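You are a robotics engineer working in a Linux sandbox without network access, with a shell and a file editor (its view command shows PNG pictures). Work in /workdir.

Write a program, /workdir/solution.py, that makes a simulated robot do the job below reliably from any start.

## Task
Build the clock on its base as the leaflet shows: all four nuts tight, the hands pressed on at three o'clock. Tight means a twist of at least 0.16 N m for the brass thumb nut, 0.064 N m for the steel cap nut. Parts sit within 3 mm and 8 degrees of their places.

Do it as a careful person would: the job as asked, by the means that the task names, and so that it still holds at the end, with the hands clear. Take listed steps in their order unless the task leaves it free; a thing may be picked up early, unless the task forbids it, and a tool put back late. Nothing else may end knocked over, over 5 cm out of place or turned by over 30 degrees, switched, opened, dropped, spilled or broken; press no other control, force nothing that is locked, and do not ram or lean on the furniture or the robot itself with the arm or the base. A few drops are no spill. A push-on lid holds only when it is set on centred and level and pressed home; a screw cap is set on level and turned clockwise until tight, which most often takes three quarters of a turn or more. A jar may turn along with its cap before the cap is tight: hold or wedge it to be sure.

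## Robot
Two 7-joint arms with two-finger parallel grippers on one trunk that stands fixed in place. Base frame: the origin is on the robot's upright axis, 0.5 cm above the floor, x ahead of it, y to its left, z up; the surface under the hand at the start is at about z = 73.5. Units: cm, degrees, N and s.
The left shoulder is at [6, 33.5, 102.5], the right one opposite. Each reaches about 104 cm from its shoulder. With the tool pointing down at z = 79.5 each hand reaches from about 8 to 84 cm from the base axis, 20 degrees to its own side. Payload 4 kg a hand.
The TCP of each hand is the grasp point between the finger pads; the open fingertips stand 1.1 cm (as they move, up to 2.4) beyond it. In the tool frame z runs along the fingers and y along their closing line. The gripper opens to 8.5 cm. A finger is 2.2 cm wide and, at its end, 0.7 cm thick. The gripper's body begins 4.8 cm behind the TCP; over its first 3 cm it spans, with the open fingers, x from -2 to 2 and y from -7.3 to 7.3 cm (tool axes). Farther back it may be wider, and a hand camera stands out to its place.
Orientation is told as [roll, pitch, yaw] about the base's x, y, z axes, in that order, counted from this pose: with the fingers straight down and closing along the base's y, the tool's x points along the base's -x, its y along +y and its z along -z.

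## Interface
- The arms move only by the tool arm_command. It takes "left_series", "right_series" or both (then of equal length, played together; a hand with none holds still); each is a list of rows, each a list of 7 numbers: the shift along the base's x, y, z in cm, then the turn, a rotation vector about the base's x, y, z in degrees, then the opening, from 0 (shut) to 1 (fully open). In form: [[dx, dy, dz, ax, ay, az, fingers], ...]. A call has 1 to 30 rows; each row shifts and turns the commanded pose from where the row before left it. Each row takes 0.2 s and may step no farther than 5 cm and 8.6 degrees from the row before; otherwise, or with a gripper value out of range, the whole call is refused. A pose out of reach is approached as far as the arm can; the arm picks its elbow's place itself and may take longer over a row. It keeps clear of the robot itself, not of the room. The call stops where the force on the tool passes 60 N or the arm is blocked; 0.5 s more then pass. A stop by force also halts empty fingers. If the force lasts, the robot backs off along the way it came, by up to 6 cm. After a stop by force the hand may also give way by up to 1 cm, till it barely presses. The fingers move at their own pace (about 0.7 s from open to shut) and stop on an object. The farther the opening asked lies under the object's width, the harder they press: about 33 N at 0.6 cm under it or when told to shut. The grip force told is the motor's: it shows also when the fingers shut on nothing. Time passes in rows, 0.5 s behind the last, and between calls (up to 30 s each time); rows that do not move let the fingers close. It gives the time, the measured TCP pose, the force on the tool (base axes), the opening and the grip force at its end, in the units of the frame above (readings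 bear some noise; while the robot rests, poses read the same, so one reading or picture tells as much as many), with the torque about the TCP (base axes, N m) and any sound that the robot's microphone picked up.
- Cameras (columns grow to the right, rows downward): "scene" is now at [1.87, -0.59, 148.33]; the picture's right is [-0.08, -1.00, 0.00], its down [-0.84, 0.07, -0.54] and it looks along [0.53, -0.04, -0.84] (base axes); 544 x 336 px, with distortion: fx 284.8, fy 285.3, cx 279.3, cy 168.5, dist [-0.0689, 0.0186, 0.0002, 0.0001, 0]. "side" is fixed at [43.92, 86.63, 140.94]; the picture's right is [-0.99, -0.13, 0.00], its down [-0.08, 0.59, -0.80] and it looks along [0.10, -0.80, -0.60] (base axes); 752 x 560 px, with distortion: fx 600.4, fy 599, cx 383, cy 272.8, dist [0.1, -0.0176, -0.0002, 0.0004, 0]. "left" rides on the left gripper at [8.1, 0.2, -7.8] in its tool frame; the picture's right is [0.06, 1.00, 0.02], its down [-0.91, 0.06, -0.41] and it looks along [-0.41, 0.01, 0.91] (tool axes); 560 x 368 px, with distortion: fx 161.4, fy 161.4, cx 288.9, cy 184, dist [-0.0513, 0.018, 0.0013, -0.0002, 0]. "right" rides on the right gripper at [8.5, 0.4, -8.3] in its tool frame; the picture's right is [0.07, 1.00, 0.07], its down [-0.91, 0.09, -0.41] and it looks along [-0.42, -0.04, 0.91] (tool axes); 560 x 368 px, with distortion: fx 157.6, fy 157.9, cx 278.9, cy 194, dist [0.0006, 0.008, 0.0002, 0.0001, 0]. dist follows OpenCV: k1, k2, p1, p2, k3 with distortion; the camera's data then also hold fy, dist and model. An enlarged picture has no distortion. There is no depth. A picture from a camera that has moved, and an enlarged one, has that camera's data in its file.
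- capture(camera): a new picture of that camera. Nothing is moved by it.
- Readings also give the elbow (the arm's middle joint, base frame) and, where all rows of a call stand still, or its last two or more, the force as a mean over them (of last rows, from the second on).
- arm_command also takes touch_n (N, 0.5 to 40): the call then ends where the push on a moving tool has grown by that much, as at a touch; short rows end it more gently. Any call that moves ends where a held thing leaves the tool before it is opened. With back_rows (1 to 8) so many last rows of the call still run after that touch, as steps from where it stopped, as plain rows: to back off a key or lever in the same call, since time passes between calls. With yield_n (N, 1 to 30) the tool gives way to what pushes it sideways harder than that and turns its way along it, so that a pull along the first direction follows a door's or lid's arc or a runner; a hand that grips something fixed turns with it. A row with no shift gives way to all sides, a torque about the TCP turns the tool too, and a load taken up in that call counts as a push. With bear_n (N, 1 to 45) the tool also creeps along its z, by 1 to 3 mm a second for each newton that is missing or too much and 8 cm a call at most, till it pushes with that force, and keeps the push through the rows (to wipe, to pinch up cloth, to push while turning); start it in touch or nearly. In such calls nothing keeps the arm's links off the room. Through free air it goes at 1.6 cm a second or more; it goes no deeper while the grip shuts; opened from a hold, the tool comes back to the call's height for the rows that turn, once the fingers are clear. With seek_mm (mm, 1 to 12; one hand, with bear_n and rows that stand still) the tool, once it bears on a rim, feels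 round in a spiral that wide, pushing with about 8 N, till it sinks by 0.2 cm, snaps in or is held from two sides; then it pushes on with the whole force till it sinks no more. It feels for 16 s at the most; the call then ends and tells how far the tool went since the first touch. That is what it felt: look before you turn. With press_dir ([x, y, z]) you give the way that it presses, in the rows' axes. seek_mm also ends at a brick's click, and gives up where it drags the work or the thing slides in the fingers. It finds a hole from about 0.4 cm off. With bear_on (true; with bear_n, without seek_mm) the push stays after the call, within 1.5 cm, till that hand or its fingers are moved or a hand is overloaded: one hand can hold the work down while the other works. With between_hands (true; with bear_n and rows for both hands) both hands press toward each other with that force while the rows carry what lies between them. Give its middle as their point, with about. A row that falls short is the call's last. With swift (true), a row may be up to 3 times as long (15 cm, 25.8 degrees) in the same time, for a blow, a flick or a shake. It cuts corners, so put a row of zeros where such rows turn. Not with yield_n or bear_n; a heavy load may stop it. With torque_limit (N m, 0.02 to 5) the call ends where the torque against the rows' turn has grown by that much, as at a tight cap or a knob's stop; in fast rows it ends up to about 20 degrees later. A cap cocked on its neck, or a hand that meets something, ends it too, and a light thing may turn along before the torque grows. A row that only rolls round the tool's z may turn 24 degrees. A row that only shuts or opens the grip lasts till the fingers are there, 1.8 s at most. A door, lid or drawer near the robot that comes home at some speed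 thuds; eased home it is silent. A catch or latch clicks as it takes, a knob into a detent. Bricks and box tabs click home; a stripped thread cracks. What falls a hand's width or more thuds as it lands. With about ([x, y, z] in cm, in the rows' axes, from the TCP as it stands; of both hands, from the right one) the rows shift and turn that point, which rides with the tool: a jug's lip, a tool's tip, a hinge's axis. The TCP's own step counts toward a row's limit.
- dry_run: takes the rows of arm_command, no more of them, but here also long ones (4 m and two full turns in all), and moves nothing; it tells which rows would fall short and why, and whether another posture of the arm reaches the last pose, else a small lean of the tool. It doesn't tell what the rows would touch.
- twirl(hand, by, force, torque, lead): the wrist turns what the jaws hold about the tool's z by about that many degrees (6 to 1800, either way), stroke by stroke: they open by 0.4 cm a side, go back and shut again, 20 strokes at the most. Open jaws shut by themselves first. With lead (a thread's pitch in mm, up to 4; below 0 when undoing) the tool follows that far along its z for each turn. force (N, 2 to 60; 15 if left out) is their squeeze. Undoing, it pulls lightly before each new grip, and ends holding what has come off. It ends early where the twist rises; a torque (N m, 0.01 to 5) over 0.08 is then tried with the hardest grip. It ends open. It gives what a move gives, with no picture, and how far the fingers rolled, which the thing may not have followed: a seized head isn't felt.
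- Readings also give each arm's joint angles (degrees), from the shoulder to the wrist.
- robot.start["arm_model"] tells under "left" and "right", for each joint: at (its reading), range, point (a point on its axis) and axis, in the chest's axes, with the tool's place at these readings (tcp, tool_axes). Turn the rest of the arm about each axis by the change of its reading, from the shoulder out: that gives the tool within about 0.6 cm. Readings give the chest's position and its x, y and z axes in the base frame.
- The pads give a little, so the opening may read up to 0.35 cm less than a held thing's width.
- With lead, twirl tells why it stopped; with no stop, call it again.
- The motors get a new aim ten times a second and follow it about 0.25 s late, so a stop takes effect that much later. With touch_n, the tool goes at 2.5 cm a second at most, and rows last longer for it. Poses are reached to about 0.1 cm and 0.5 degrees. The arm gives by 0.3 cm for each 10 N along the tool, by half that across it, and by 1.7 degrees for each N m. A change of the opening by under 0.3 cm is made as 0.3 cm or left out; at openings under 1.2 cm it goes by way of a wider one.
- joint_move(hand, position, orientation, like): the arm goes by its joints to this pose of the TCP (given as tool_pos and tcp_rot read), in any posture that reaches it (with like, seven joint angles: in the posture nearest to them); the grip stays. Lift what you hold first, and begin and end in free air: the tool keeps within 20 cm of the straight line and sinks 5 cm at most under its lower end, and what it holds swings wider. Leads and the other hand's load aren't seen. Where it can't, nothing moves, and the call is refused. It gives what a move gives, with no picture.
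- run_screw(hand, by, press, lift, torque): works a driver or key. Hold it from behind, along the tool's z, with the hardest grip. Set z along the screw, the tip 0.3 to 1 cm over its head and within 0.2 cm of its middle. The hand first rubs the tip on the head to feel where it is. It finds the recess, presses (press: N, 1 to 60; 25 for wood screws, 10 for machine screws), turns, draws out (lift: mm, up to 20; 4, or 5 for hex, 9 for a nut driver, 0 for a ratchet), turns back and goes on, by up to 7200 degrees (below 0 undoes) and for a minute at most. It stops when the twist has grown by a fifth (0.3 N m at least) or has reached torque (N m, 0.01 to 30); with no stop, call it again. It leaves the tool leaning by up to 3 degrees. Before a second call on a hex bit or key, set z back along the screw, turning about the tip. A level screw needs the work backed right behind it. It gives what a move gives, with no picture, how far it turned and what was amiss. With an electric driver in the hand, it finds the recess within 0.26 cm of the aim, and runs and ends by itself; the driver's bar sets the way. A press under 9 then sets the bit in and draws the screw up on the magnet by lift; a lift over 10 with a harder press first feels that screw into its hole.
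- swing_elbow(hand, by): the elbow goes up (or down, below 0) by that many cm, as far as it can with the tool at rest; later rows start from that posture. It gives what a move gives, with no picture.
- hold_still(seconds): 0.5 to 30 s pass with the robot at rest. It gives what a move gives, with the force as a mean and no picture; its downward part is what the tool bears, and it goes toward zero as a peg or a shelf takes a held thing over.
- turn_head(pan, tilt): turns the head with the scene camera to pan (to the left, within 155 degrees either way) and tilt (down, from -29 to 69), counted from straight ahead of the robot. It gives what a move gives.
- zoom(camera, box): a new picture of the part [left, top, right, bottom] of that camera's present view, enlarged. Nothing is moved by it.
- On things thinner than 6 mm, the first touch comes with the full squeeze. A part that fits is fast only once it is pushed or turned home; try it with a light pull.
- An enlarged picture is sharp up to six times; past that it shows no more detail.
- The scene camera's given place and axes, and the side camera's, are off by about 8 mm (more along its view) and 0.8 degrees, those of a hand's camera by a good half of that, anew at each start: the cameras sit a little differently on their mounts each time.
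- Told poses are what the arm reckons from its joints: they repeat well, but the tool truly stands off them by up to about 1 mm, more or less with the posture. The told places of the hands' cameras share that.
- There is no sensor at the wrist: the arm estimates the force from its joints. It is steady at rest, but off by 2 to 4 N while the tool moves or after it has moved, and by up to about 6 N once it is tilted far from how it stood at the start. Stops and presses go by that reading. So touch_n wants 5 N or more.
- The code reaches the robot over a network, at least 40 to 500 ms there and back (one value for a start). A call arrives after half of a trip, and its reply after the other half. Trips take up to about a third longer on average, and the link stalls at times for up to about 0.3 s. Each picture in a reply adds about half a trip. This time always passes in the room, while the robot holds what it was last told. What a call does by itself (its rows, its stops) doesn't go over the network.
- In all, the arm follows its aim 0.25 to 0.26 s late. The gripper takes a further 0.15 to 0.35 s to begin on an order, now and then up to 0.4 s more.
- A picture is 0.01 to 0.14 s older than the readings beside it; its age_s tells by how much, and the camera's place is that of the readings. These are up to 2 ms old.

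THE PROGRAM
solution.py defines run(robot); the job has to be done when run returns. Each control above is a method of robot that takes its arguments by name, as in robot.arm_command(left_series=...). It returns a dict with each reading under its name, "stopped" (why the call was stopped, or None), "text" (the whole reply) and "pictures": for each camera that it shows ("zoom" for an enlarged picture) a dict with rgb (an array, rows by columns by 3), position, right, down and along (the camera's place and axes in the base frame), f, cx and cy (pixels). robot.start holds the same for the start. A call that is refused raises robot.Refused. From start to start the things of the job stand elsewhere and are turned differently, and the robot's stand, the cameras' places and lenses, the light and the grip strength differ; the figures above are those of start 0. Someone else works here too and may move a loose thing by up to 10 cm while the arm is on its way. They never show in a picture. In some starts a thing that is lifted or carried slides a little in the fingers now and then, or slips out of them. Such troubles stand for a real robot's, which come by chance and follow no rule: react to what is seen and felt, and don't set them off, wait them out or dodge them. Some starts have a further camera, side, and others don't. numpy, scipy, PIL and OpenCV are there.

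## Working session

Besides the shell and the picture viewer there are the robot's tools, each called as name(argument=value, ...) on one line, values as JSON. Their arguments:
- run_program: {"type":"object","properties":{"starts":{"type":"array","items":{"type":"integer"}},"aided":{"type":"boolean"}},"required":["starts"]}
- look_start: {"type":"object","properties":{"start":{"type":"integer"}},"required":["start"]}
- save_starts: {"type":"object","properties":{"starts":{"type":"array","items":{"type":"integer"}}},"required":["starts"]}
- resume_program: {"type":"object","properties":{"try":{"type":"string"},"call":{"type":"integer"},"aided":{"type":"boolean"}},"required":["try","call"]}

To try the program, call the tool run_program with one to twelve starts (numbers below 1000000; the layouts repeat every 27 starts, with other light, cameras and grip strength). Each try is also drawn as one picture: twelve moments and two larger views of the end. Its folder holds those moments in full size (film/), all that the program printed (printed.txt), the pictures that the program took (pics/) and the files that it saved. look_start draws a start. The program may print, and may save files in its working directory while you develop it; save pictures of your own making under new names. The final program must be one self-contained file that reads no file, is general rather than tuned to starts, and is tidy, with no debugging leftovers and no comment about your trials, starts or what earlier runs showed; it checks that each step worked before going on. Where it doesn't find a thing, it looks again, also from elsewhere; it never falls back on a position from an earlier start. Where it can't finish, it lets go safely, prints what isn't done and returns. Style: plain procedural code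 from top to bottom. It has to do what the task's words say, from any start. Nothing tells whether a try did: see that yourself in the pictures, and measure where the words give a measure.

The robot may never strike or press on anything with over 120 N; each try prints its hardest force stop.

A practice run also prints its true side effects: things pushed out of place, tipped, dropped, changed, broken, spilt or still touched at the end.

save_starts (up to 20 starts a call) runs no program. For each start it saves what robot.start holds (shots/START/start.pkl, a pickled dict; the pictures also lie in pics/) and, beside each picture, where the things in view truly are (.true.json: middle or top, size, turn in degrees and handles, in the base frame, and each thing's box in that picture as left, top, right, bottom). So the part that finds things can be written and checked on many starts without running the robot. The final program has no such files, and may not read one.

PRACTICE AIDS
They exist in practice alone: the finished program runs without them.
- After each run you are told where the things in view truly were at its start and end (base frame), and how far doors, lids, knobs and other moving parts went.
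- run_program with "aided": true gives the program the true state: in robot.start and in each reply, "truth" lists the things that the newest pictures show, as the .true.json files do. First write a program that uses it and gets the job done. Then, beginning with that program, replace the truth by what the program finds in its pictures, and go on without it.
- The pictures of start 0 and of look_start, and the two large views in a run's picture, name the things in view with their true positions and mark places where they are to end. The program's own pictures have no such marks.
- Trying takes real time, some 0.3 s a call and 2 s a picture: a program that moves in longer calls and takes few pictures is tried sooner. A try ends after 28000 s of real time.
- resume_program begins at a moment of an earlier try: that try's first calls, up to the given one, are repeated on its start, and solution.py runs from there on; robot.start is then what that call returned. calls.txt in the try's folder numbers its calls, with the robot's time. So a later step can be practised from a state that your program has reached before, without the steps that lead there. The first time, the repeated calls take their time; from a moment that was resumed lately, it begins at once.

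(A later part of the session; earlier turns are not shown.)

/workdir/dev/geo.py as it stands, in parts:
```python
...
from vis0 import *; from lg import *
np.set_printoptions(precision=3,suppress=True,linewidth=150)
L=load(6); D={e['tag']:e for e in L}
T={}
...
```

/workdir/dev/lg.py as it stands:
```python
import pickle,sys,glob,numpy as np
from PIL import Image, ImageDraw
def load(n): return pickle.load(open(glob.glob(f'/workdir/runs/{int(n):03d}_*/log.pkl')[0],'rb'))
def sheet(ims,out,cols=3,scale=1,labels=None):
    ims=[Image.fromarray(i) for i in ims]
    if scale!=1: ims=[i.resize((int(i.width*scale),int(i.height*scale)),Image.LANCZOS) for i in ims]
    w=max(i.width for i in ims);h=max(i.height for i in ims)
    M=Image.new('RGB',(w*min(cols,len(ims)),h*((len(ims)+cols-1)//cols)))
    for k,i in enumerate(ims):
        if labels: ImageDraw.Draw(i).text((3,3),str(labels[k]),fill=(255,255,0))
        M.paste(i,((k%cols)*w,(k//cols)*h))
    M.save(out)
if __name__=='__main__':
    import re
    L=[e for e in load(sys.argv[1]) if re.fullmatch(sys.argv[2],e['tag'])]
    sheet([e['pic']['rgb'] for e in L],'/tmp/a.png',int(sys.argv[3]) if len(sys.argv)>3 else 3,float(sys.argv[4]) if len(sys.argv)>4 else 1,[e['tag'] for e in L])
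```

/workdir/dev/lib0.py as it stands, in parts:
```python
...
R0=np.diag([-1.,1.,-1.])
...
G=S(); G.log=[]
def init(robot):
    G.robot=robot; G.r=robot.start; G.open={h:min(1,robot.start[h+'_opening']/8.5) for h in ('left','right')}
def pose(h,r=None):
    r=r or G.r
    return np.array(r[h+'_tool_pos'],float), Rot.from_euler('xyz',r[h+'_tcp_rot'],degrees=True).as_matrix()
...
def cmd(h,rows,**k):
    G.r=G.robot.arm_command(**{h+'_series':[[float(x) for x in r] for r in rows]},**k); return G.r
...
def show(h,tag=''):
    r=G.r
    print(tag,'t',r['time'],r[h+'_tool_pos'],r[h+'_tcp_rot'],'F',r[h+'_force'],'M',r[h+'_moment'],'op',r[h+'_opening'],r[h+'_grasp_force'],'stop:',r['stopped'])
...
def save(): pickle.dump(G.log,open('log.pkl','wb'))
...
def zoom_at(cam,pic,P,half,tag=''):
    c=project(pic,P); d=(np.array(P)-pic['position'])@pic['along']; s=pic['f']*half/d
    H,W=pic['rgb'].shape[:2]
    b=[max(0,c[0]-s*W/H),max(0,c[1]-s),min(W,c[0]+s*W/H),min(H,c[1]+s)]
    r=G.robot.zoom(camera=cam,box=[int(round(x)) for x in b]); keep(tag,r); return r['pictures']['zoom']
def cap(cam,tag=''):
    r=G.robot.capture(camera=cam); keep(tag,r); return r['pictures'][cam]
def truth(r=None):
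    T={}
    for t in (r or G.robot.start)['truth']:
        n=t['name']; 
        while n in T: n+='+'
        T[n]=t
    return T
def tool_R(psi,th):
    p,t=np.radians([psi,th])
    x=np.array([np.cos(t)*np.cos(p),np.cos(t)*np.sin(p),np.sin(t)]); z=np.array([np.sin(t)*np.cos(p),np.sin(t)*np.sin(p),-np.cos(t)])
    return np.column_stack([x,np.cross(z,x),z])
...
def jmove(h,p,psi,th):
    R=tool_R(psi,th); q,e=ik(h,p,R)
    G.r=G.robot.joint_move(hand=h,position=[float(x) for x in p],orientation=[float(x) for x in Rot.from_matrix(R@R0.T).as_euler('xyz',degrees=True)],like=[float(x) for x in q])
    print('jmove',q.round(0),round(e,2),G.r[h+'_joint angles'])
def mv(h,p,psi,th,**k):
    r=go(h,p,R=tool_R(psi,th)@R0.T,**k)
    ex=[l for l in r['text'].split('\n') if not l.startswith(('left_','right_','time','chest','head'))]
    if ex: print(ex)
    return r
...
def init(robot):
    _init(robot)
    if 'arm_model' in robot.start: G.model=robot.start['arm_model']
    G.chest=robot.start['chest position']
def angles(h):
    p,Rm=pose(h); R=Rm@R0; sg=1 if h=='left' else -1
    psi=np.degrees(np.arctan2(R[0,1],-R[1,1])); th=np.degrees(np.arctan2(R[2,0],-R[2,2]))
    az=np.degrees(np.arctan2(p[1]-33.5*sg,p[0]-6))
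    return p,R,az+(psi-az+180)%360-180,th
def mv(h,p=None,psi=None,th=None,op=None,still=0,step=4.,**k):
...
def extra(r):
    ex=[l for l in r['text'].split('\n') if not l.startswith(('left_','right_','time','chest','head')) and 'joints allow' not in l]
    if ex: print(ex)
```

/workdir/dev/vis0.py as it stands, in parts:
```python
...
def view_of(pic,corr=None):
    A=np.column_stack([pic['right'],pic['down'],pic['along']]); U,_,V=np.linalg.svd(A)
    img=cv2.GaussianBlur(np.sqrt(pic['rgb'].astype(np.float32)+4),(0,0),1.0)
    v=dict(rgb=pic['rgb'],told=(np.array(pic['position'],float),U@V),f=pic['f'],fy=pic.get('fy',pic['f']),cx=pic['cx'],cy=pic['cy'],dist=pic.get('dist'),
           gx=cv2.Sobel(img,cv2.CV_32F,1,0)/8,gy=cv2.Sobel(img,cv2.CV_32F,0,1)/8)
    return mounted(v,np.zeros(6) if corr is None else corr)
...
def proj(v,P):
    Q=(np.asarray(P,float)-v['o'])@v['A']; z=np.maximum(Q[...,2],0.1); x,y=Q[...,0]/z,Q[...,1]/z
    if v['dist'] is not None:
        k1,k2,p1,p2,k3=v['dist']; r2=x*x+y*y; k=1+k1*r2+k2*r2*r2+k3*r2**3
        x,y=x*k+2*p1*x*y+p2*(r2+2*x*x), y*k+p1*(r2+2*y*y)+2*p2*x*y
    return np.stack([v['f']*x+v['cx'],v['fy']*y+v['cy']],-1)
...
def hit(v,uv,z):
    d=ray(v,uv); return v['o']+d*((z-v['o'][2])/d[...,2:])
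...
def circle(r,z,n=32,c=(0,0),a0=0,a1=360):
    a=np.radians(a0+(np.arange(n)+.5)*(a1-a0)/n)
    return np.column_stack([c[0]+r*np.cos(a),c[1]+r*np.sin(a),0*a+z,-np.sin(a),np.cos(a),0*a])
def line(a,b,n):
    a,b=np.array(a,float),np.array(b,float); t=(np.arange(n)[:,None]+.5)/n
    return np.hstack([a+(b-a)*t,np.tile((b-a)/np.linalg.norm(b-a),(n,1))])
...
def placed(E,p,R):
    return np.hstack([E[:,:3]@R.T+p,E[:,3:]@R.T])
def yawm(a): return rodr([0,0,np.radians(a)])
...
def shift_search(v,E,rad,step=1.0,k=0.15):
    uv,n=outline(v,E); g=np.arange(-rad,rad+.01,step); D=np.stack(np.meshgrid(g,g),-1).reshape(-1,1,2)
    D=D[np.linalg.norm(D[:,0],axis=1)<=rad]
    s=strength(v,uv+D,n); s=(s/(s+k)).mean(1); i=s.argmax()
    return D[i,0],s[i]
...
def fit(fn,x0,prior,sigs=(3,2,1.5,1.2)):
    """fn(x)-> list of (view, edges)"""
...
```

View /tmp/a.png

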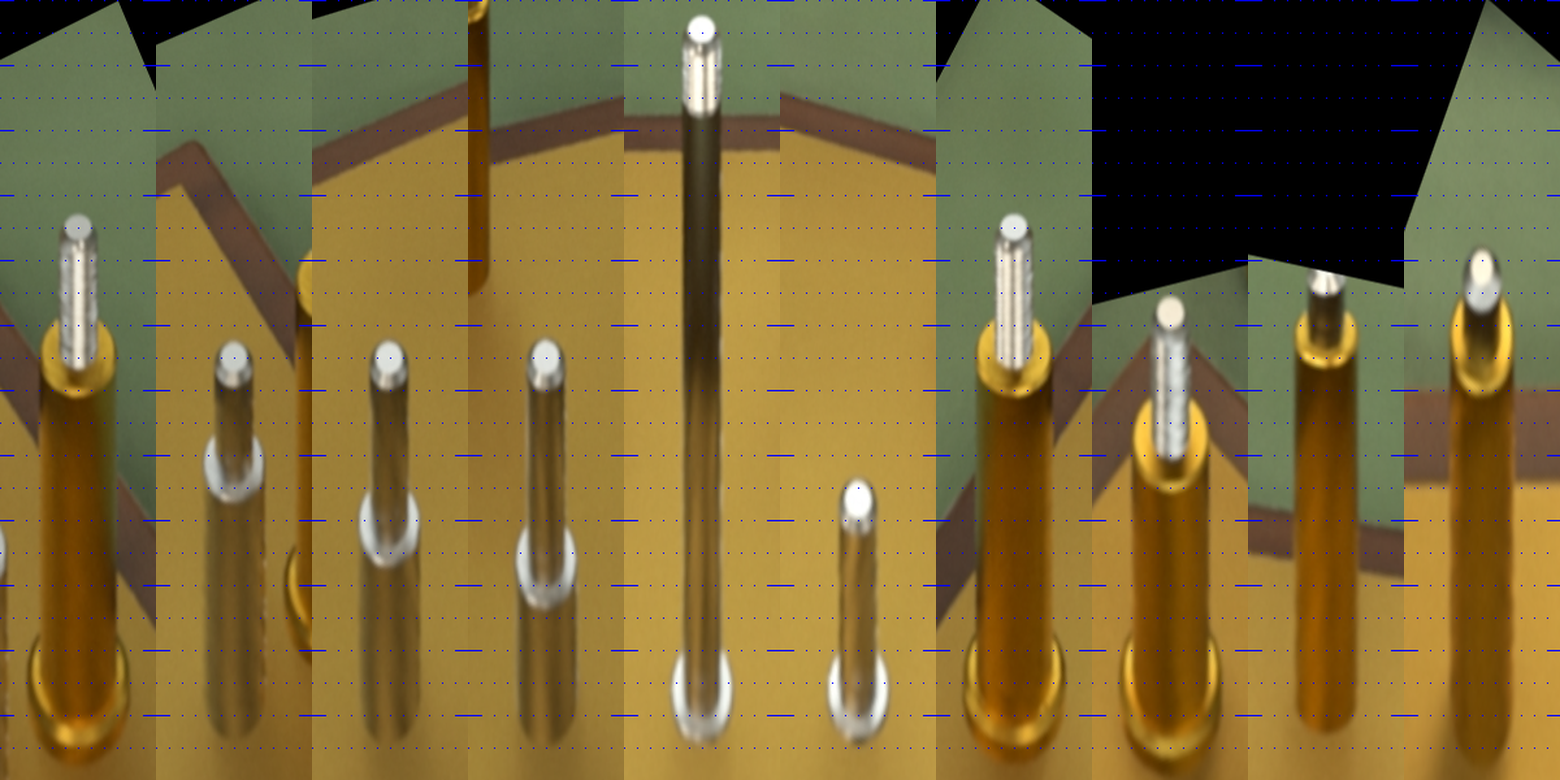

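```bash
cd /workdir; sed -i 's/precision=3/precision=4/' dev/geo.py; python3 dev/geo2.py | grep -E '^(left|right)'; cat > dev/lib1.py <<'E'
np.set_printoptions(precision=3,suppress=True,linewidth=150)
CORR={'left':np.array([-0.111,-0.613,-0.193,-0.022,0.008,-0.004]),'right':np.array([-0.281,-0.14,-0.34,0.002,-0.004,0.005])}
PINS=dict(A=(11.77,0,9.5),B=(-11.77,0,9.5),anchor=(9.88,0,7.5),esc=(6.9,0,7.5),third=(3.64,0,7.5),cen=(0,0,12.55),barrel=(-4.44,0,5.32),bell=(-10.47,5,8.2))
TZ=73.27; I3=np.eye(3); UP=np.array([0,0,1.])
def basept(p): return yawm(91.94)@p+[52.24,-4.88,TZ]
def tipz(op): return 2.45-(5.715-np.sqrt(5.715**2-(op/2-.55)**2))
def tool(h):
    p,R=pose(h); return p,R@R0
def look(h,P,half,tag=''):
    p=cap(h,tag+'_full'); return view_of(zoom_at(h,p,P,half,tag),CORR[h])
def settle(h,p,psi,th,n=4,verbose=False):
    for i in range(n):
        mv(h,p,psi,th); q,R,a,b=angles(h)
        e=np.degrees(np.linalg.norm(cv2.Rodrigues(R@tool_R(psi,th).T)[0]))
        if verbose: print('   settle',q-p,round(e,2))
        if np.linalg.norm(q-p)<.02 and e<.25: break
def pin_edges(v,P,r1=.2,r2=.295,h=.1):
    a=np.degrees(np.arctan2(*(P-v['o'])[1::-1]))
    s=np.array([-np.sin(np.radians(a)),np.cos(np.radians(a)),0])*r2
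    return placed(np.vstack([circle(r1,0,24),circle(r2,-h,16,a0=a-90,a1=a+90),line(s-[0,0,h],s-[0,0,.6],6),line(-s-[0,0,h],-s-[0,0,.6],6)]),P,I3)
def spot(v,efn,P,rad):
    s=v['f']/np.linalg.norm(P-v['o']); d,sc=shift_search(v,efn(v,P),rad*s,1.5); p=hit(v,proj(v,P)+d,P[2])
    y,q=fit(lambda y:[(v,efn(v,p+[y[0],y[1],0]))],np.zeros(2),[.2,.2],(2,1.5,1)); return p+[y[0],y[1],0],q[0]
def tri(obs):
    M=0;b=0
    for v,p in obs:
        d=(p-v['o'])/np.linalg.norm(p-v['o']); Q=I3-np.outer(d,d); M=M+Q; b=b+Q@p
    return np.linalg.solve(M,b)
def rings(*rs): return lambda v,P: placed(np.vstack([circle(r,0,32) for r in rs]),P,I3)
def two_views(h,efn,P,psi,th,hover,tag,rad=.3):
    R=tool_R(psi,th); obs=[]
    for off in (5,0):
        mv(h,P+UP*hover-R[:,2]*2.4+R[:,1]*off,psi,th); v=look(h,P,2.5,tag); p,q=spot(v,efn,P,rad); obs.append((v,p))
    Q=tri(obs); print(tag,'seen',Q-P,round(q,2)); return Q
def pick(h,P,efn,width,depth,psi,th=0,tag='',pre=None):
    R=tool_R(psi,th); mv(h,[*tool(h)[0][:2],TZ+19]); mv(h,[*P[:2],TZ+19],psi,th,op=8.5)
    P=two_views(h,efn,P,psi,th,5,tag)
    g=P-UP*depth-R[:,2]*tipz(width)+R[:,0]*min(.7,th/40)
    mv(h,g+UP*2.5,psi,th,op=pre or min(8.5,width+1.5),still=3); settle(h,g,psi,th,verbose=tag=='barrel')
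    mv(h,op=0,still=3); show(h,'gripped')
    cmd(h,[[0,0,1,0,0,0,0]]*4); return in_hand(h,efn,R.T@(P-g),tag)
def in_hand(h,efn,L,tag):
    p,R=tool(h); v=look(h,p+R@L,3,tag+'_held'); q,s=spot(v,efn,p+R@L,.3); L2=R.T@(q-p); print(tag,'in hand',L2,L2-L,round(s,2)); return L2
def over(h,L,efn,pin,height,psi,th=0,tag=''):
    P=basept(PINS[pin]); R=tool_R(psi,th); zc=TZ+16.5+height
    mv(h,[*tool(h)[0][:2],zc]); back=-tool_R(psi,0)[:,0]*4; obs=[]
    for off in (4,-1):
        mv(h,np.r_[P[:2],zc]+back+R[:,1]*off,psi,th); v=look(h,P,2.5,tag+'_pin'); p,q=spot(v,pin_edges,P,.25); obs.append((v,p))
    Q=tri(obs); print(tag,'pin',Q-P,round(q,2))
    mv(h,[*(Q-R@L)[:2],zc],psi,th); mv(h,Q+UP*(height+.5)-R@L,psi,th); L=in_hand(h,efn,L,tag)
    settle(h,Q+UP*(height+.2)-R@L,psi,th,verbose=True); show(h,'over'); return Q,L
def down(h,dz,f=6,step=.25,**k):
    n=int(np.ceil(dz/step))
    for i in range(0,n,30):
        r=cmd(h,[[0,0,-dz/n,0,0,0,G.open[h]]]*min(30,n-i),touch_n=f,**k); extra(r); show(h,'down')
        if r['stopped']: break
def foot(h,L,height):
    p,R=tool(h); return round((p+R@L)[2]-height-TZ,3)
def tr(h,*names):
    r=G.robot.capture(camera='scene')
    for t in r['truth']:
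        if any(n in t['name'] for n in names): print('   TRUE',t['name'],yawm(-91.94)@(np.array(t['centre'])-basept([0,0,0])),t['yaw'],t['tilt'],np.array(t['foot_top_z'])-TZ)
def release(h,width,d=.6):
    mv(h,op=width+d,still=3); mv(h,[*tool(h)[0][:2],TZ+19],step=2); show(h,'released')
E
cat > dev/e4.py <<'E'
def run(robot):
    init(robot); T=truth()
    top=lambda n: np.array([*T[n]['centre'][:2],T[n]['foot_top_z'][1]])
    jmove('right',[45,-35,104],20,0); jmove('left',[45,35,104],0,0); h='left'
    mv(h,[53,32,TZ+4],0,0,op=0.0,still=3); down(h,2.5); mv(h,[53,32,TZ+8])
    for n,tag,rs,w,dep,pin,H,seat in [('spring barrel','barrel',(.335,2.29),5.2,1.2,'barrel',2.0,2.45),('centre wheel','cen',(.335,.57),1.25,.9,'cen',4.0,2.45),('copper third wheel','third',(.335,.57),1.25,.9,'third',2.6,4.4),('steel escape wheel','esc',(.335,.57),1.25,.9,'esc',2.4,4.95),('clock bell','bell',(.355,),4.8,1.9,'bell',2.1,4.5)]:
        L=pick(h,top(n),rings(*rs),w,dep,0,tag=tag)
        Q,L=over(h,L,rings(*rs),pin,H,-88 if pin!='bell' else 2,tag=tag)
        down(h,foot(h,L,H)-seat+.3); print('foot',foot(h,L,H),seat); look(h,Q,4,tag+'_down')
        release(h,w); tr(h,n,'base')
    save()
E
cat dev/lib0.py dev/vis0.py dev/lib1.py dev/e4.py > solution.py
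```

```text
left [ 0.2439 -0.1632 -0.2962  0.005  -0.0094 -0.0062] [-0.1114 -0.613  -0.1934 -0.0215  0.0076 -0.0039]
right [-0.2119  0.1251 -0.5362  0.0107 -0.006   0.0074] [-0.281  -0.1404 -0.3403  0.002  -0.0038  0.0047]
```

run_program(starts=[27], aided=true)

```text
start 27: the program ran to its end; ended at 229 s after 194 calls; force stops 0; side effects: none; picture: runs/007_start27/film.png
truly, at the start (base frame, cm): clock base middle [52.3, -4.9, 79.6], turned 92.0 degrees; spring barrel middle [47.5, 21.1, 74.3], turned -146.0 degrees; centre wheel middle [62.6, 44.2, 75.3], turned 162.0 degrees; copper third wheel middle [74.1, 34.2, 74.6], turned 156.0 degrees; steel escape wheel middle [40.1, 20.3, 74.5], turned 160.0 degrees; black anchor middle [35.0, 13.1, 74.0], turned 121.0 degrees; brass bridge middle [37.7, -13.6, 74.7], turned 102.0 degrees; clock bell middle [44.5, 42.0, 74.3], turned -99.0 degrees; small hour wheel middle [28.2, -22.8, 74.1], turned -80.0 degrees; dial ring middle [61.9, -35.7, 74.0], turned -105.0 degrees; brass thumb nut middle [44.5, -23.4, 73.8], turned -113.0 degrees; brass thumb nut middle [51.8, -28.8, 73.8], turned -22.0 degrees; brass thumb nut middle [43.0, -38.5, 73.8], turned -46.0 degrees; short hour hand middle [66.0, -51.1, 73.7], turned -35.0 degrees; long minute hand middle [33.9, -40.2, 73.7], turned 64.0 degrees; steel cap nut middle [42.8, 29.6, 74.0], turned 51.0 degrees
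truly, at the end (base frame, cm): clock base middle [52.3, -4.9, 79.6], turned 92.0 degrees; spring barrel middle [52.4, -9.3, 76.6], turned 131.0 degrees; centre wheel middle [52.2, -4.9, 77.7], turned 72.0 degrees; copper third wheel middle [52.1, -1.2, 79.0], turned 75.0 degrees; steel escape wheel middle [40.9, 19.4, 74.6], turned 159.0 degrees; black anchor middle [35.0, 13.1, 74.0], turned 121.0 degrees; brass bridge middle [37.7, -13.6, 74.7], turned 102.0 degrees; clock bell middle [47.7, -15.6, 80.6], turned -100.0 degrees; small hour wheel middle [28.2, -22.8, 74.1], turned -80.0 degrees; dial ring middle [61.9, -35.7, 74.0], turned -105.0 degrees; brass thumb nut middle [44.5, -23.4, 73.8], turned -113.0 degrees; brass thumb nut middle [51.8, -28.8, 73.8], turned -22.0 degrees; brass thumb nut middle [43.0, -38.5, 73.8], turned -46.0 degrees; short hour hand middle [66.0, -51.1, 73.7], turned -35.0 degrees; long minute hand middle [33.9, -40.2, 73.7], turned 64.0 degrees; steel cap nut middle [42.8, 29.6, 74.0], turned 51.0 degrees
, -1.4, 1.6] M [0.04, -0.13, 0.16] op 1.16 28.2 stop: None
esc in hand [-0.077  0.287  1.552] [-0.077  0.287  0.002] 0.11
esc pin [-0.157  0.17  -0.074] 0.68
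esc in hand [-0.203  0.411  1.552] [-0.126  0.124  0.   ] 0.12
   settle [0.002 0.012 0.061] 0.32
   settle [ 0.022 -0.008 -0.069] 0.5
   settle [0.042 0.032 0.101] 0.32
   settle [-0.078  0.012 -0.079] 0.33
over t 176.8 [52.19, 2.01, 84.77] [0.3, 0.1, 92.1] F [-2.1, 0.8, 1.3] M [-0.31, -0.5, -0.01] op 0.0 21.8 stop: None
["stopped in row 9 (left hand): the force on the tool changed by as much as was asked; the commanded pose now lies on the row's line, as far along as the tool got"]
down t 179.4 [52.19, 1.96, 83.16] [0.3, 0.1, 92.0] F [-1.9, -0.7, 3.6] M [0.06, -0.3, 0.03] op 0.0 21.9 stop: stopped in row 9 (left hand): the force on the tool changed by as much as was asked; the commanded pose now lies on the row's line, as far along as the tool got
foot 5.94 4.95
released t 183.6 [52.25, 1.95, 92.29] [0.2, 0.1, 92.0] F [-2.4, -1.1, -0.5] M [-0.09, -0.35, -0.03] op 1.89 0.1 stop: None
   TRUE clock base [-0.022 -0.059  6.33 ] 92.0 0 [ 0.03 12.53]
   TRUE steel escape wheel [24.65  10.512  1.33 ] 159.0 37 [-1.07  3.63]
bell seen [-0.12  -0.097 -0.053] 0.92
gripped t 201.4 [44.36, 41.83, 75.61] [-0.1, -0.1, -179.9] F [0.1, -1.3, 1.0] M [-0.04, -0.06, -0.15] op 4.72 27.3 stop: None
bell in hand [ 0.178 -0.081  0.242] [ 0.178 -0.081 -0.   ] 0.56
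bell pin [-0.229 -0.105 -0.206] 0.57
bell in hand [0.245 0.072 0.243] [0.066 0.153 0.001] 0.95
   settle [ 0.009 -0.126 -0.027] 0.22
   settle [-0.021  0.034  0.033] 0.14
   settle [0.039 0.024 0.023] 0.57
   settle [-0.091  0.004 -0.017] 0.22
over t 221.1 [47.03, -15.55, 83.79] [0.1, -0.2, -178.0] F [-1.1, -1.4, -0.1] M [0.05, -0.13, 0.1] op 4.72 28.0 stop: None
["stopped in row 10 (left hand): the force on the tool changed by as much as was asked; the commanded pose now lies on the row's line, as far along as the tool got"]
down t 223.9 [47.12, -15.52, 81.96] [0.1, -0.2, -178.0] F [-2.4, -1.7, 0.1] M [-0.04, -0.37, 0.12] op 4.72 27.4 stop: stopped in row 10 (left hand): the force on the tool changed by as much as was asked; the commanded pose now lies on the row's line, as far along as the tool got
foot 6.346 4.5
released t 228.3 [47.05, -15.55, 92.36] [0.1, -0.1, -178.0] F [-1.7, -1.3, -0.7] M [0.06, -0.23, -0.1] op 5.43 0.1 stop: None
   TRUE clock base [-0.022 -0.059  6.33 ] 92.0 0 [ 0.03 12.53]
   TRUE clock bell [-10.56   4.9    7.33] -100.0 38 [5.03 9.73]
```

```bash
cd /workdir; cat runs/007*/printed.txt | head -75 | cut -c1-260
```

```text
jmove [-50.  25. -68.  92.  23.  79.  -1.] 0.0 [-48.0, 23.2, -64.1, 92.5, 21.3, 77.7, 1.1]
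jmove [-43.  20. -55.  93.  17.  76. -14.] 0.0 [-41.8, 18.7, -51.8, 92.8, 14.9, 75.7, -12.1]
["stopped in row 9 (left hand): the force on the tool changed by as much as was asked; the commanded pose now lies on the row's line, as far along as the tool got"]
down t 22.2 [53.08, 31.96, 75.66] [-0.3, -0.3, -179.5] F [-2.4, -2.3, 0.0] M [0.15, -0.29, 0.1] op 0.0 22.7 stop: stopped in row 9 (left hand): the force on the tool changed by as much as was asked; the commanded pose now lies on the row's line, as far along a
barrel seen [-0.191 -0.091 -0.09 ] 0.75
   settle [-0.029 -0.129  0.03 ] 0.5
   settle [ 0.081  0.101 -0.08 ] 0.5
   settle [-0.029 -0.019 -0.01 ] 0.3
   settle [-0.029 -0.019  0.01 ] 0.37
gripped t 38.2 [47.34, 21.01, 76.11] [0.4, 0.0, 179.7] F [-0.7, -1.5, 1.3] M [0.09, -0.1, 0.0] op 5.4 27.6 stop: None
barrel in hand [ 0.201 -0.049  0.869] [ 0.201 -0.049 -0.   ] 0.69
barrel pin [-0.158  0.144  0.065] 0.69
barrel in hand [ 0.112 -0.014  0.869] [-0.089  0.035 -0.   ] 0.66
   settle [-0.055  0.101 -0.055] 0.22
   settle [ 0.045 -0.049  0.015] 0.22
   settle [ 0.055 -0.049  0.055] 0.5
   settle [-0.055  0.091 -0.065] 0.22
over t 55.0 [52.16, -8.97, 81.66] [-0.1, 0.0, 92.2] F [-0.3, -3.0, -0.4] M [0.23, -0.17, 0.01] op 5.4 28.0 stop: None
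["stopped in row 5 (left hand): the force on the tool changed by as much as was asked; the commanded pose now lies on the row's line, as far along as the tool got"]
down t 56.8 [52.28, -9.18, 81.11] [-0.6, 0.4, 92.2] F [2.4, -5.3, -0.3] M [-0.05, -0.15, 0.08] op 5.4 27.9 stop: stopped in row 5 (left hand): the force on the tool changed by as much as was asked; the commanded pose now lies on the row's line, as far along as
foot 4.972 2.45
released t 61.6 [52.09, -9.06, 92.28] [0.0, -0.1, 92.2] F [-1.0, 0.2, 1.4] M [-0.24, -0.14, 0.08] op 5.83 0.0 stop: None
   TRUE clock base [-0.022 -0.059  6.33 ] 92.0 0 [ 0.03 12.53]
   TRUE spring barrel [-4.423 -0.01   3.33 ] 131.0 0 [2.33 4.43]
cen seen [-0.18  -0.068 -0.174] 0.89
gripped t 77.5 [62.38, 44.14, 78.7] [0.3, 0.0, -179.6] F [-2.8, -1.0, -0.9] M [-0.06, -0.44, 0.02] op 1.16 27.7 stop: None
cen in hand [ 0.229 -0.01   1.549] [ 0.229 -0.01  -0.   ] 0.76
cen pin [-0.097  0.097 -0.108] 0.61
cen in hand [ 0.151 -0.01   1.55 ] [-0.078 -0.     0.   ] 0.8
   settle [-0.027  0.043 -0.032] 0.24
   settle [ 0.013 -0.047 -0.052] 0.47
   settle [ 0.053 -0.017  0.088] 0.22
   settle [-0.067  0.113 -0.012] 0.51
over t 93.9 [52.06, -4.52, 91.45] [-0.4, -0.1, 92.3] F [-3.5, -2.2, -1.7] M [0.04, -0.42, -0.03] op 1.16 27.5 stop: None
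["stopped in row 24 (left hand): the force on the tool changed by as much as was asked; the commanded pose now lies on the row's line, as far along as the tool got"]
down t 99.4 [52.17, -4.64, 85.99] [-0.3, -0.1, 92.3] F [-1.0, -2.7, 0.6] M [0.05, -0.19, 0.07] op 1.16 27.5 stop: stopped in row 24 (left hand): the force on the tool changed by as much as was asked; the commanded pose now lies on the row's line, as far along 
foot 7.17 2.45
released t 103.3 [52.12, -4.61, 92.32] [0.1, 0.0, 92.3] F [-2.6, -0.4, -2.8] M [-0.19, -0.38, -0.04] op 1.89 0.0 stop: None
   TRUE clock base [-0.022 -0.059  6.33 ] 92.0 0 [ 0.03 12.53]
   TRUE centre wheel [-0.019  0.041  4.43 ] 72.0 0 [2.43 6.43]
third seen [-0.358 -0.004 -0.437] 0.76
gripped t 121.1 [73.64, 34.21, 77.24] [0.1, -0.1, 179.8] F [-2.2, -1.6, 2.1] M [-0.03, -0.29, -0.03] op 1.16 28.0 stop: None
third in hand [ 0.256 -0.014  1.549] [ 0.256 -0.014 -0.001] 0.78
third pin [-0.153  0.212 -0.135] 0.67
third in hand [0.344 0.016 1.549] [0.088 0.03  0.   ] 0.84
   settle [-0.058 -0.074  0.006] 0.17
   settle [0.032 0.086 0.066] 0.33
   settle [-0.018 -0.004  0.006] 0.14
over t 136.5 [51.95, -0.69, 84.99] [0.0, 0.1, 91.9] F [-1.5, -1.7, -0.5] M [0.06, -0.15, 0.04] op 1.16 27.0 stop: None
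["stopped in row 13 (left hand): the force on the tool changed by as much as was asked; the commanded pose now lies on the row's line, as far along as the tool got"]
down t 140.0 [52.02, -0.88, 82.09] [-0.2, 0.5, 91.8] F [0.1, -2.5, -0.9] M [-0.35, -0.07, 0.0] op 1.16 27.5 stop: stopped in row 13 (left hand): the force on the tool changed by as much as was asked; the commanded pose now lies on the row's line, as far along 
foot 4.674 4.4
released t 144.4 [51.93, -0.76, 92.31] [0.1, 0.2, 92.1] F [-2.1, -1.0, -0.3] M [-0.12, -0.28, 0.03] op 1.89 0.2 stop: None
   TRUE clock base [-0.022 -0.059  6.33 ] 92.0 0 [ 0.03 12.53]
   TRUE copper third wheel [3.683 0.015 5.73 ] 75.0 0 [4.43 7.03]
esc seen [-0.135 -0.038 -0.082] 0.78
gripped t 160.3 [39.99, 20.35, 77.22] [0.4, 0.1, 180.0] F [-1.6, -1.4, 1.6] M [0.04, -0.13, 0.16] op 1.16 28.2 stop: None
esc in hand [-0.077  0.287  1.552] [-0.077  0.287  0.002] 0.11
esc pin [-0.157  0.17  -0.074] 0.68
esc in hand [-0.203  0.411  1.552] [-0.126  0.124  0.   ] 0.12
   settle [0.002 0.012 0.061] 0.32
   settle [ 0.022 -0.008 -0.069] 0.5
   settle [0.042 0.032 0.101] 0.32
   settle [-0.078  0.012 -0.079] 0.33
over t 176.8 [52.19, 2.01, 84.77] [0.3, 0.1, 92.1] F [-2.1, 0.8, 1.3] M [-0.31, -0.5, -0.01] op 0.0 21.8 stop: None
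["stopped in row 9 (left hand): the force on the tool changed by as much as was asked; the commanded pose now lies on the row's line, as far along as the tool got"]
down t 179.4 [52.19, 1.96, 83.16] [0.3, 0.1, 92.0] F [-1.9, -0.7, 3.6] M [0.06, -0.3, 0.03] op 0.0 21.9 stop: stopped in row 9 (left hand): the force on the tool changed by as much as was asked; the commanded pose now lies on the row's line, as far along as th
foot 5.94 4.95
released t 183.6 [52.25, 1.95, 92.29] [0.2, 0.1, 92.0] F [-2.4, -1.1, -0.5] M [-0.09, -0.35, -0.03] op 1.89 0.1 stop: None
   TRUE clock base [-0.022 -0.059  6.33 ] 92.0 0 [ 0.03 12.53]
   TRUE steel escape wheel [24.65  10.512  1.33 ] 159.0 37 [-1.07  3.63]
bell seen [-0.12  -0.097 -0.053] 0.92
gripped t 201.4 [44.36, 41.83, 75.61] [-0.1, -0.1, -179.9] F [0.1, -1.3, 1.0] M [-0.04, -0.06, -0.15] op 4.72 27.3 stop: None
bell in hand [ 0.178 -0.081  0.242] [ 0.178 -0.081 -0.   ] 0.56
bell pin [-0.229 -0.105 -0.206] 0.57
```

```bash
cd /workdir; python3 dev/lg.py 7 '.*_held|esc_held_full|bell_down' 4 0.7; grep -n "" runs/007*/calls.txt | sed -n '125,135p'
```

```text
125:125 152.5 s capture
126:126 152.9 s zoom
127:127 154.6 s arm_command
128:128 155.5 s arm_command
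129:129 156.5 s arm_command
130:130 157.4 s arm_command
131:131 158.4 s arm_command
132:132 160.3 s arm_command
133:133 161.7 s arm_command
134:134 161.9 s capture
135:135 162.3 s zoom
```

View /tmp/a.png

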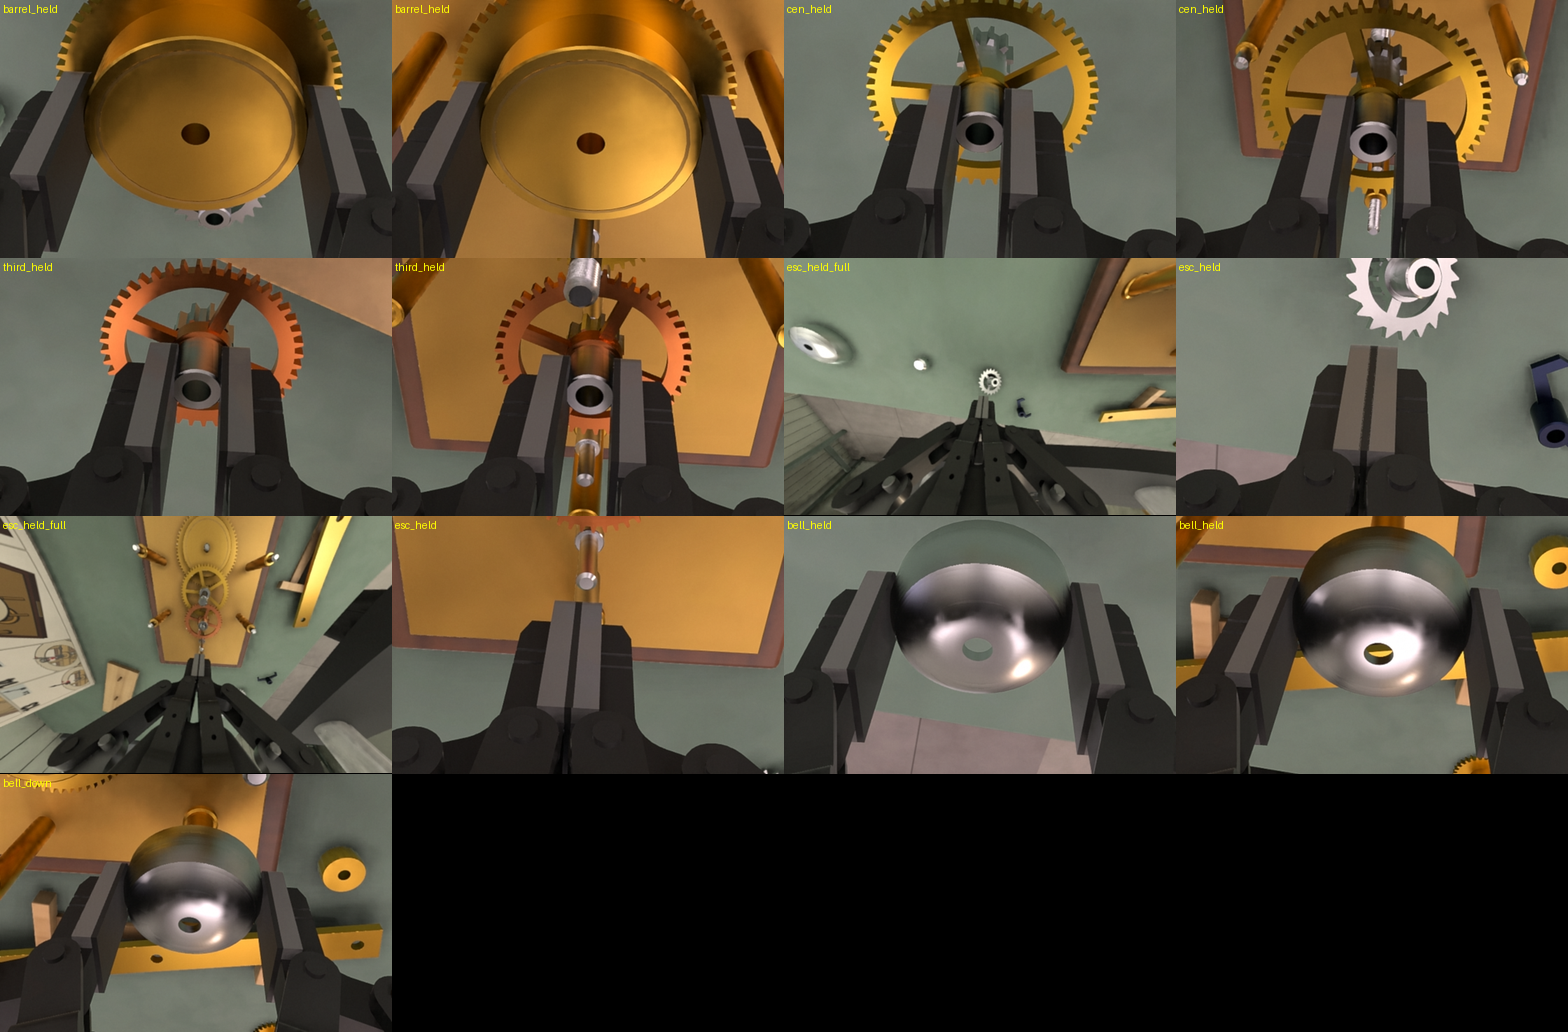

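```bash
cd /workdir; cat > dev/e5.py <<'E'
def run(robot):
    init(robot); h='left'
    jmove('left',[55,15,92],0,0)
    p0,R=tool(h); c=np.array([55,15,92.])
    def st(rows,tag,**k):
        nonlocal c
        r=cmd(h,[[*x,0,0,0,1] for x in rows],**k); c=c+np.sum(rows,0); extra(r)
        print(tag,((tool(h)[0]-c)*10).round(1),r[h+'_tcp_rot'],r[h+'_force'],r[h+'_moment'])
    for i in range(3): st([[0,0,0]],'zero')
    for i in range(6): st([[.02,0,0]],'+x.2')
    for i in range(6): st([[-.02,0,0]],'-x.2')
    for i in range(5): st([[0,.04,0]],'+y.4')
    for i in range(5): st([[0,-.04,0]],'-y.4')
    for i in range(6): st([[0,0,-.2]],'-z2')
    for i in range(3): st([[0,0,-.1]]*3,'-z3 touch',touch_n=6)
    for i in range(3): st([[0,0,.5],[0,0,-.25],[0,0,-.25]],'updown')
    for i in range(3): st([[.03,0,.5],[0,0,-.25],[0,0,-.25]],'updown+x.3')
    for i in range(3): st([[0,.03,.5],[0,0,-.25],[0,0,-.25]],'updown+y.3')
    st([[0,0,0]]*15,'wait')
E
cat dev/lib0.py dev/vis0.py dev/lib1.py dev/e5.py > solution.py
```

```text
(no output)
```

run_program(starts=[27], aided=true)

```text
start 27: the program ran to its end; ended at 59 s after 45 calls; force stops 0; side effects: none; picture: runs/008_start27/film.png
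truly, at the start (base frame, cm): clock base middle [52.3, -4.9, 79.6], turned 92.0 degrees; spring barrel middle [47.5, 21.1, 74.3], turned -146.0 degrees; centre wheel middle [62.6, 44.2, 75.3], turned 162.0 degrees; copper third wheel middle [74.1, 34.2, 74.6], turned 156.0 degrees; steel escape wheel middle [40.1, 20.3, 74.5], turned 160.0 degrees; black anchor middle [35.0, 13.1, 74.0], turned 121.0 degrees; brass bridge middle [37.7, -13.6, 74.7], turned 102.0 degrees; clock bell middle [44.5, 42.0, 74.3], turned -99.0 degrees; small hour wheel middle [28.2, -22.8, 74.1], turned -80.0 degrees; dial ring middle [61.9, -35.7, 74.0], turned -105.0 degrees; brass thumb nut middle [44.5, -23.4, 73.8], turned -113.0 degrees; brass thumb nut middle [51.8, -28.8, 73.8], turned -22.0 degrees; brass thumb nut middle [43.0, -38.5, 73.8], turned -46.0 degrees; short hour hand middle [66.0, -51.1, 73.7], turned -35.0 degrees; long minute hand middle [33.9, -40.2, 73.7], turned 64.0 degrees; steel cap nut middle [42.8, 29.6, 74.0], turned 51.0 degrees
truly, at the end (base frame, cm): clock base middle [52.3, -4.9, 79.6], turned 92.0 degrees; spring barrel middle [47.5, 21.1, 74.3], turned -146.0 degrees; centre wheel middle [62.6, 44.2, 75.3], turned 162.0 degrees; copper third wheel middle [74.1, 34.2, 74.6], turned 156.0 degrees; steel escape wheel middle [40.1, 20.3, 74.5], turned 160.0 degrees; black anchor middle [35.0, 13.1, 74.0], turned 121.0 degrees; brass bridge middle [37.7, -13.6, 74.7], turned 102.0 degrees; clock bell middle [44.5, 42.0, 74.3], turned -99.0 degrees; small hour wheel middle [28.2, -22.8, 74.1], turned -80.0 degrees; dial ring middle [61.9, -35.7, 74.0], turned -105.0 degrees; brass thumb nut middle [44.5, -23.4, 73.8], turned -113.0 degrees;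 brass thumb nut middle [51.8, -28.8, 73.8], turned -22.0 degrees; brass thumb nut middle [43.0, -38.5, 73.8], turned -46.0 degrees; short hour hand middle [66.0, -51.1, 73.7], turned -35.0 degrees; long minute hand middle [33.9, -40.2, 73.7], turned 64.0 degrees; steel cap nut middle [42.8, 29.6, 74.0], turned 51.0 degrees
-0.03]
-x.2 [0.5 0.4 0.3] [0.2, -0.2, 179.8] [-1.0, -1.6, 1.1] [0.05, -0.1, -0.04]
-x.2 [-0.2  0.3  0.4] [0.2, -0.2, 179.8] [-0.5, -1.7, 1.2] [0.05, 0.0, -0.08]
+y.4 [-0.1 -0.1  0.4] [0.2, -0.2, 179.8] [-0.5, -1.8, 1.2] [0.06, 0.0, -0.07]
+y.4 [-0.1 -0.5  0.4] [0.2, -0.2, 179.8] [-0.6, -1.8, 1.2] [0.05, -0.02, -0.07]
+y.4 [-0.2  0.5  0.2] [0.2, -0.2, 179.8] [-0.2, -2.0, 1.7] [0.08, 0.02, -0.06]
+y.4 [-0.2  0.   0.3] [0.2, -0.2, 179.8] [-0.2, -2.0, 1.7] [0.08, 0.03, -0.05]
+y.4 [-0.2 -0.4  0.2] [0.2, -0.2, 179.8] [-0.2, -2.0, 1.7] [0.1, 0.02, -0.06]
-y.4 [-0.2  0.   0.2] [0.2, -0.2, 179.8] [-0.1, -2.0, 1.8] [0.09, 0.03, -0.05]
-y.4 [-0.2  0.4  0.2] [0.2, -0.2, 179.8] [-0.2, -2.0, 1.8] [0.09, 0.01, -0.05]
-y.4 [-0.2  0.8  0.2] [0.2, -0.2, 179.8] [-0.2, -1.9, 1.7] [0.07, 0.02, -0.05]
-y.4 [-0.1  0.1  0.2] [0.2, -0.2, 179.8] [0.2, -1.2, 1.2] [-0.06, 0.06, -0.06]
-y.4 [-0.1  0.5  0.2] [0.2, -0.2, 179.8] [0.2, -1.2, 1.3] [-0.04, 0.05, -0.06]
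-z2 [0.1 0.4 0.2] [0.2, -0.2, 179.8] [-0.7, -1.4, 1.8] [-0.12, -0.04, 0.04]
-z2 [-0.1  0.3  0. ] [0.2, -0.2, 179.8] [-0.4, -1.7, 1.8] [-0.06, -0.01, 0.02]
-z2 [-0.1  0.5  0.2] [0.2, -0.2, 179.8] [-1.0, -1.4, 1.7] [-0.04, -0.06, 0.07]
-z2 [ 0.1  0.4 -0.2] [0.2, -0.2, 179.8] [-1.0, -1.3, 2.0] [-0.07, -0.11, 0.05]
-z2 [ 0.1  0.3 -0.1] [0.2, -0.2, 179.8] [-0.8, -1.7, 3.1] [-0.01, -0.04, 0.1]
-z2 [-0.2  0.4 -0.3] [0.2, -0.2, 179.8] [-1.3, -1.1, 3.3] [-0.08, -0.07, 0.17]
-z3 touch [-0.1  0.5  0.3] [0.2, -0.2, 179.8] [-1.5, -1.2, 3.2] [-0.1, -0.16, 0.23]
-z3 touch [ 0.1  0.2 -0.1] [0.2, -0.2, 179.8] [-1.4, -1.0, 3.0] [-0.02, -0.11, 0.15]
-z3 touch [ 0.5  0.1 -0.4] [0.2, -0.2, 179.8] [-1.7, -1.0, 3.2] [-0.04, -0.17, -0.04]
updown [0.  0.2 0.3] [0.2, -0.2, 179.8] [-1.1, -0.5, 0.7] [-0.08, -0.16, -0.05]
updown [ 0.3  0.1 -0.4] [0.2, -0.2, 179.8] [-2.6, -1.5, 1.6] [0.02, -0.26, 0.06]
updown [ 0.1  0.1 -0.4] [0.2, -0.2, 179.8] [-3.4, -1.4, 2.3] [-0.03, -0.42, 0.1]
updown+x.3 [ 0.3  0.2 -0.6] [0.2, -0.2, 179.8] [-2.6, 0.2, 3.8] [-0.3, -0.31, 0.16]
updown+x.3 [-0.1  0.2 -0.3] [0.2, -0.2, 179.8] [-2.0, 0.0, 2.9] [-0.24, -0.33, 0.05]
updown+x.3 [ 0.   0.2 -0.7] [0.2, -0.2, 179.8] [-2.1, -0.1, 3.1] [-0.34, -0.25, 0.0]
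updown+y.3 [-0.1 -0.2 -0.3] [0.2, -0.2, 179.8] [-1.7, -0.3, 2.5] [-0.27, -0.21, 0.19]
updown+y.3 [-0.1 -0.4  0.3] [0.2, -0.2, 179.8] [-0.2, 0.3, 1.4] [-0.29, -0.01, 0.06]
updown+y.3 [0.2 0.  0.2] [0.2, -0.2, 179.8] [0.4, -0.6, 1.4] [-0.27, 0.0, -0.02]
wait [0.2 0.1 0.2] [0.2, -0.2, 179.8] [0.2, -0.5, 1.4] [-0.27, -0.02, -0.03]
```

```bash
cd /workdir; head -24 runs/008*/printed.txt
```

```text
jmove [  8.  37. -21.  81.  14.  65. -31.] 0.0 [8.4, 36.7, -19.7, 81.0, 12.6, 64.6, -29.7]
zero [-0.2  0.3  0.4] [0.2, -0.2, 179.8] [-0.2, -1.4, 1.5] [0.0, 0.04, -0.02]
zero [-0.2  0.3  0.4] [0.2, -0.2, 179.8] [-0.2, -1.3, 1.5] [0.0, 0.04, -0.02]
zero [-0.2  0.3  0.4] [0.2, -0.2, 179.8] [-0.1, -1.4, 1.5] [0.01, 0.05, -0.02]
+x.2 [-0.4  0.3  0.4] [0.2, -0.2, 179.8] [-0.1, -1.4, 1.5] [0.02, 0.06, -0.02]
+x.2 [-0.6  0.3  0.4] [0.2, -0.2, 179.8] [-0.1, -1.4, 1.5] [0.0, 0.07, -0.01]
+x.2 [0.2 0.4 0.3] [0.2, -0.2, 179.8] [-1.0, -1.6, 1.1] [0.06, -0.1, -0.05]
+x.2 [-0.1  0.4  0.3] [0.2, -0.2, 179.8] [-1.1, -1.7, 1.1] [0.06, -0.1, -0.04]
+x.2 [-0.3  0.4  0.3] [0.2, -0.2, 179.8] [-1.1, -1.7, 1.1] [0.06, -0.1, -0.04]
+x.2 [-0.5  0.4  0.3] [0.2, -0.2, 179.8] [-1.0, -1.6, 1.1] [0.05, -0.09, -0.04]
-x.2 [-0.2  0.4  0.3] [0.2, -0.2, 179.8] [-1.1, -1.6, 1.1] [0.05, -0.1, -0.04]
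-x.2 [-0.   0.4  0.3] [0.2, -0.2, 179.8] [-1.1, -1.5, 1.1] [0.04, -0.1, -0.04]
-x.2 [0.1 0.4 0.3] [0.2, -0.2, 179.8] [-1.0, -1.7, 1.1] [0.08, -0.09, -0.03]
-x.2 [0.3 0.4 0.3] [0.2, -0.2, 179.8] [-1.0, -1.6, 1.0] [0.04, -0.09, -0.03]
-x.2 [0.5 0.4 0.3] [0.2, -0.2, 179.8] [-1.0, -1.6, 1.1] [0.05, -0.1, -0.04]
-x.2 [-0.2  0.3  0.4] [0.2, -0.2, 179.8] [-0.5, -1.7, 1.2] [0.05, 0.0, -0.08]
+y.4 [-0.1 -0.1  0.4] [0.2, -0.2, 179.8] [-0.5, -1.8, 1.2] [0.06, 0.0, -0.07]
+y.4 [-0.1 -0.5  0.4] [0.2, -0.2, 179.8] [-0.6, -1.8, 1.2] [0.05, -0.02, -0.07]
+y.4 [-0.2  0.5  0.2] [0.2, -0.2, 179.8] [-0.2, -2.0, 1.7] [0.08, 0.02, -0.06]
+y.4 [-0.2  0.   0.3] [0.2, -0.2, 179.8] [-0.2, -2.0, 1.7] [0.08, 0.03, -0.05]
+y.4 [-0.2 -0.4  0.2] [0.2, -0.2, 179.8] [-0.2, -2.0, 1.7] [0.1, 0.02, -0.06]
-y.4 [-0.2  0.   0.2] [0.2, -0.2, 179.8] [-0.1, -2.0, 1.8] [0.09, 0.03, -0.05]
-y.4 [-0.2  0.4  0.2] [0.2, -0.2, 179.8] [-0.2, -2.0, 1.8] [0.09, 0.01, -0.05]
-y.4 [-0.2  0.8  0.2] [0.2, -0.2, 179.8] [-0.2, -1.9, 1.7] [0.07, 0.02, -0.05]
```

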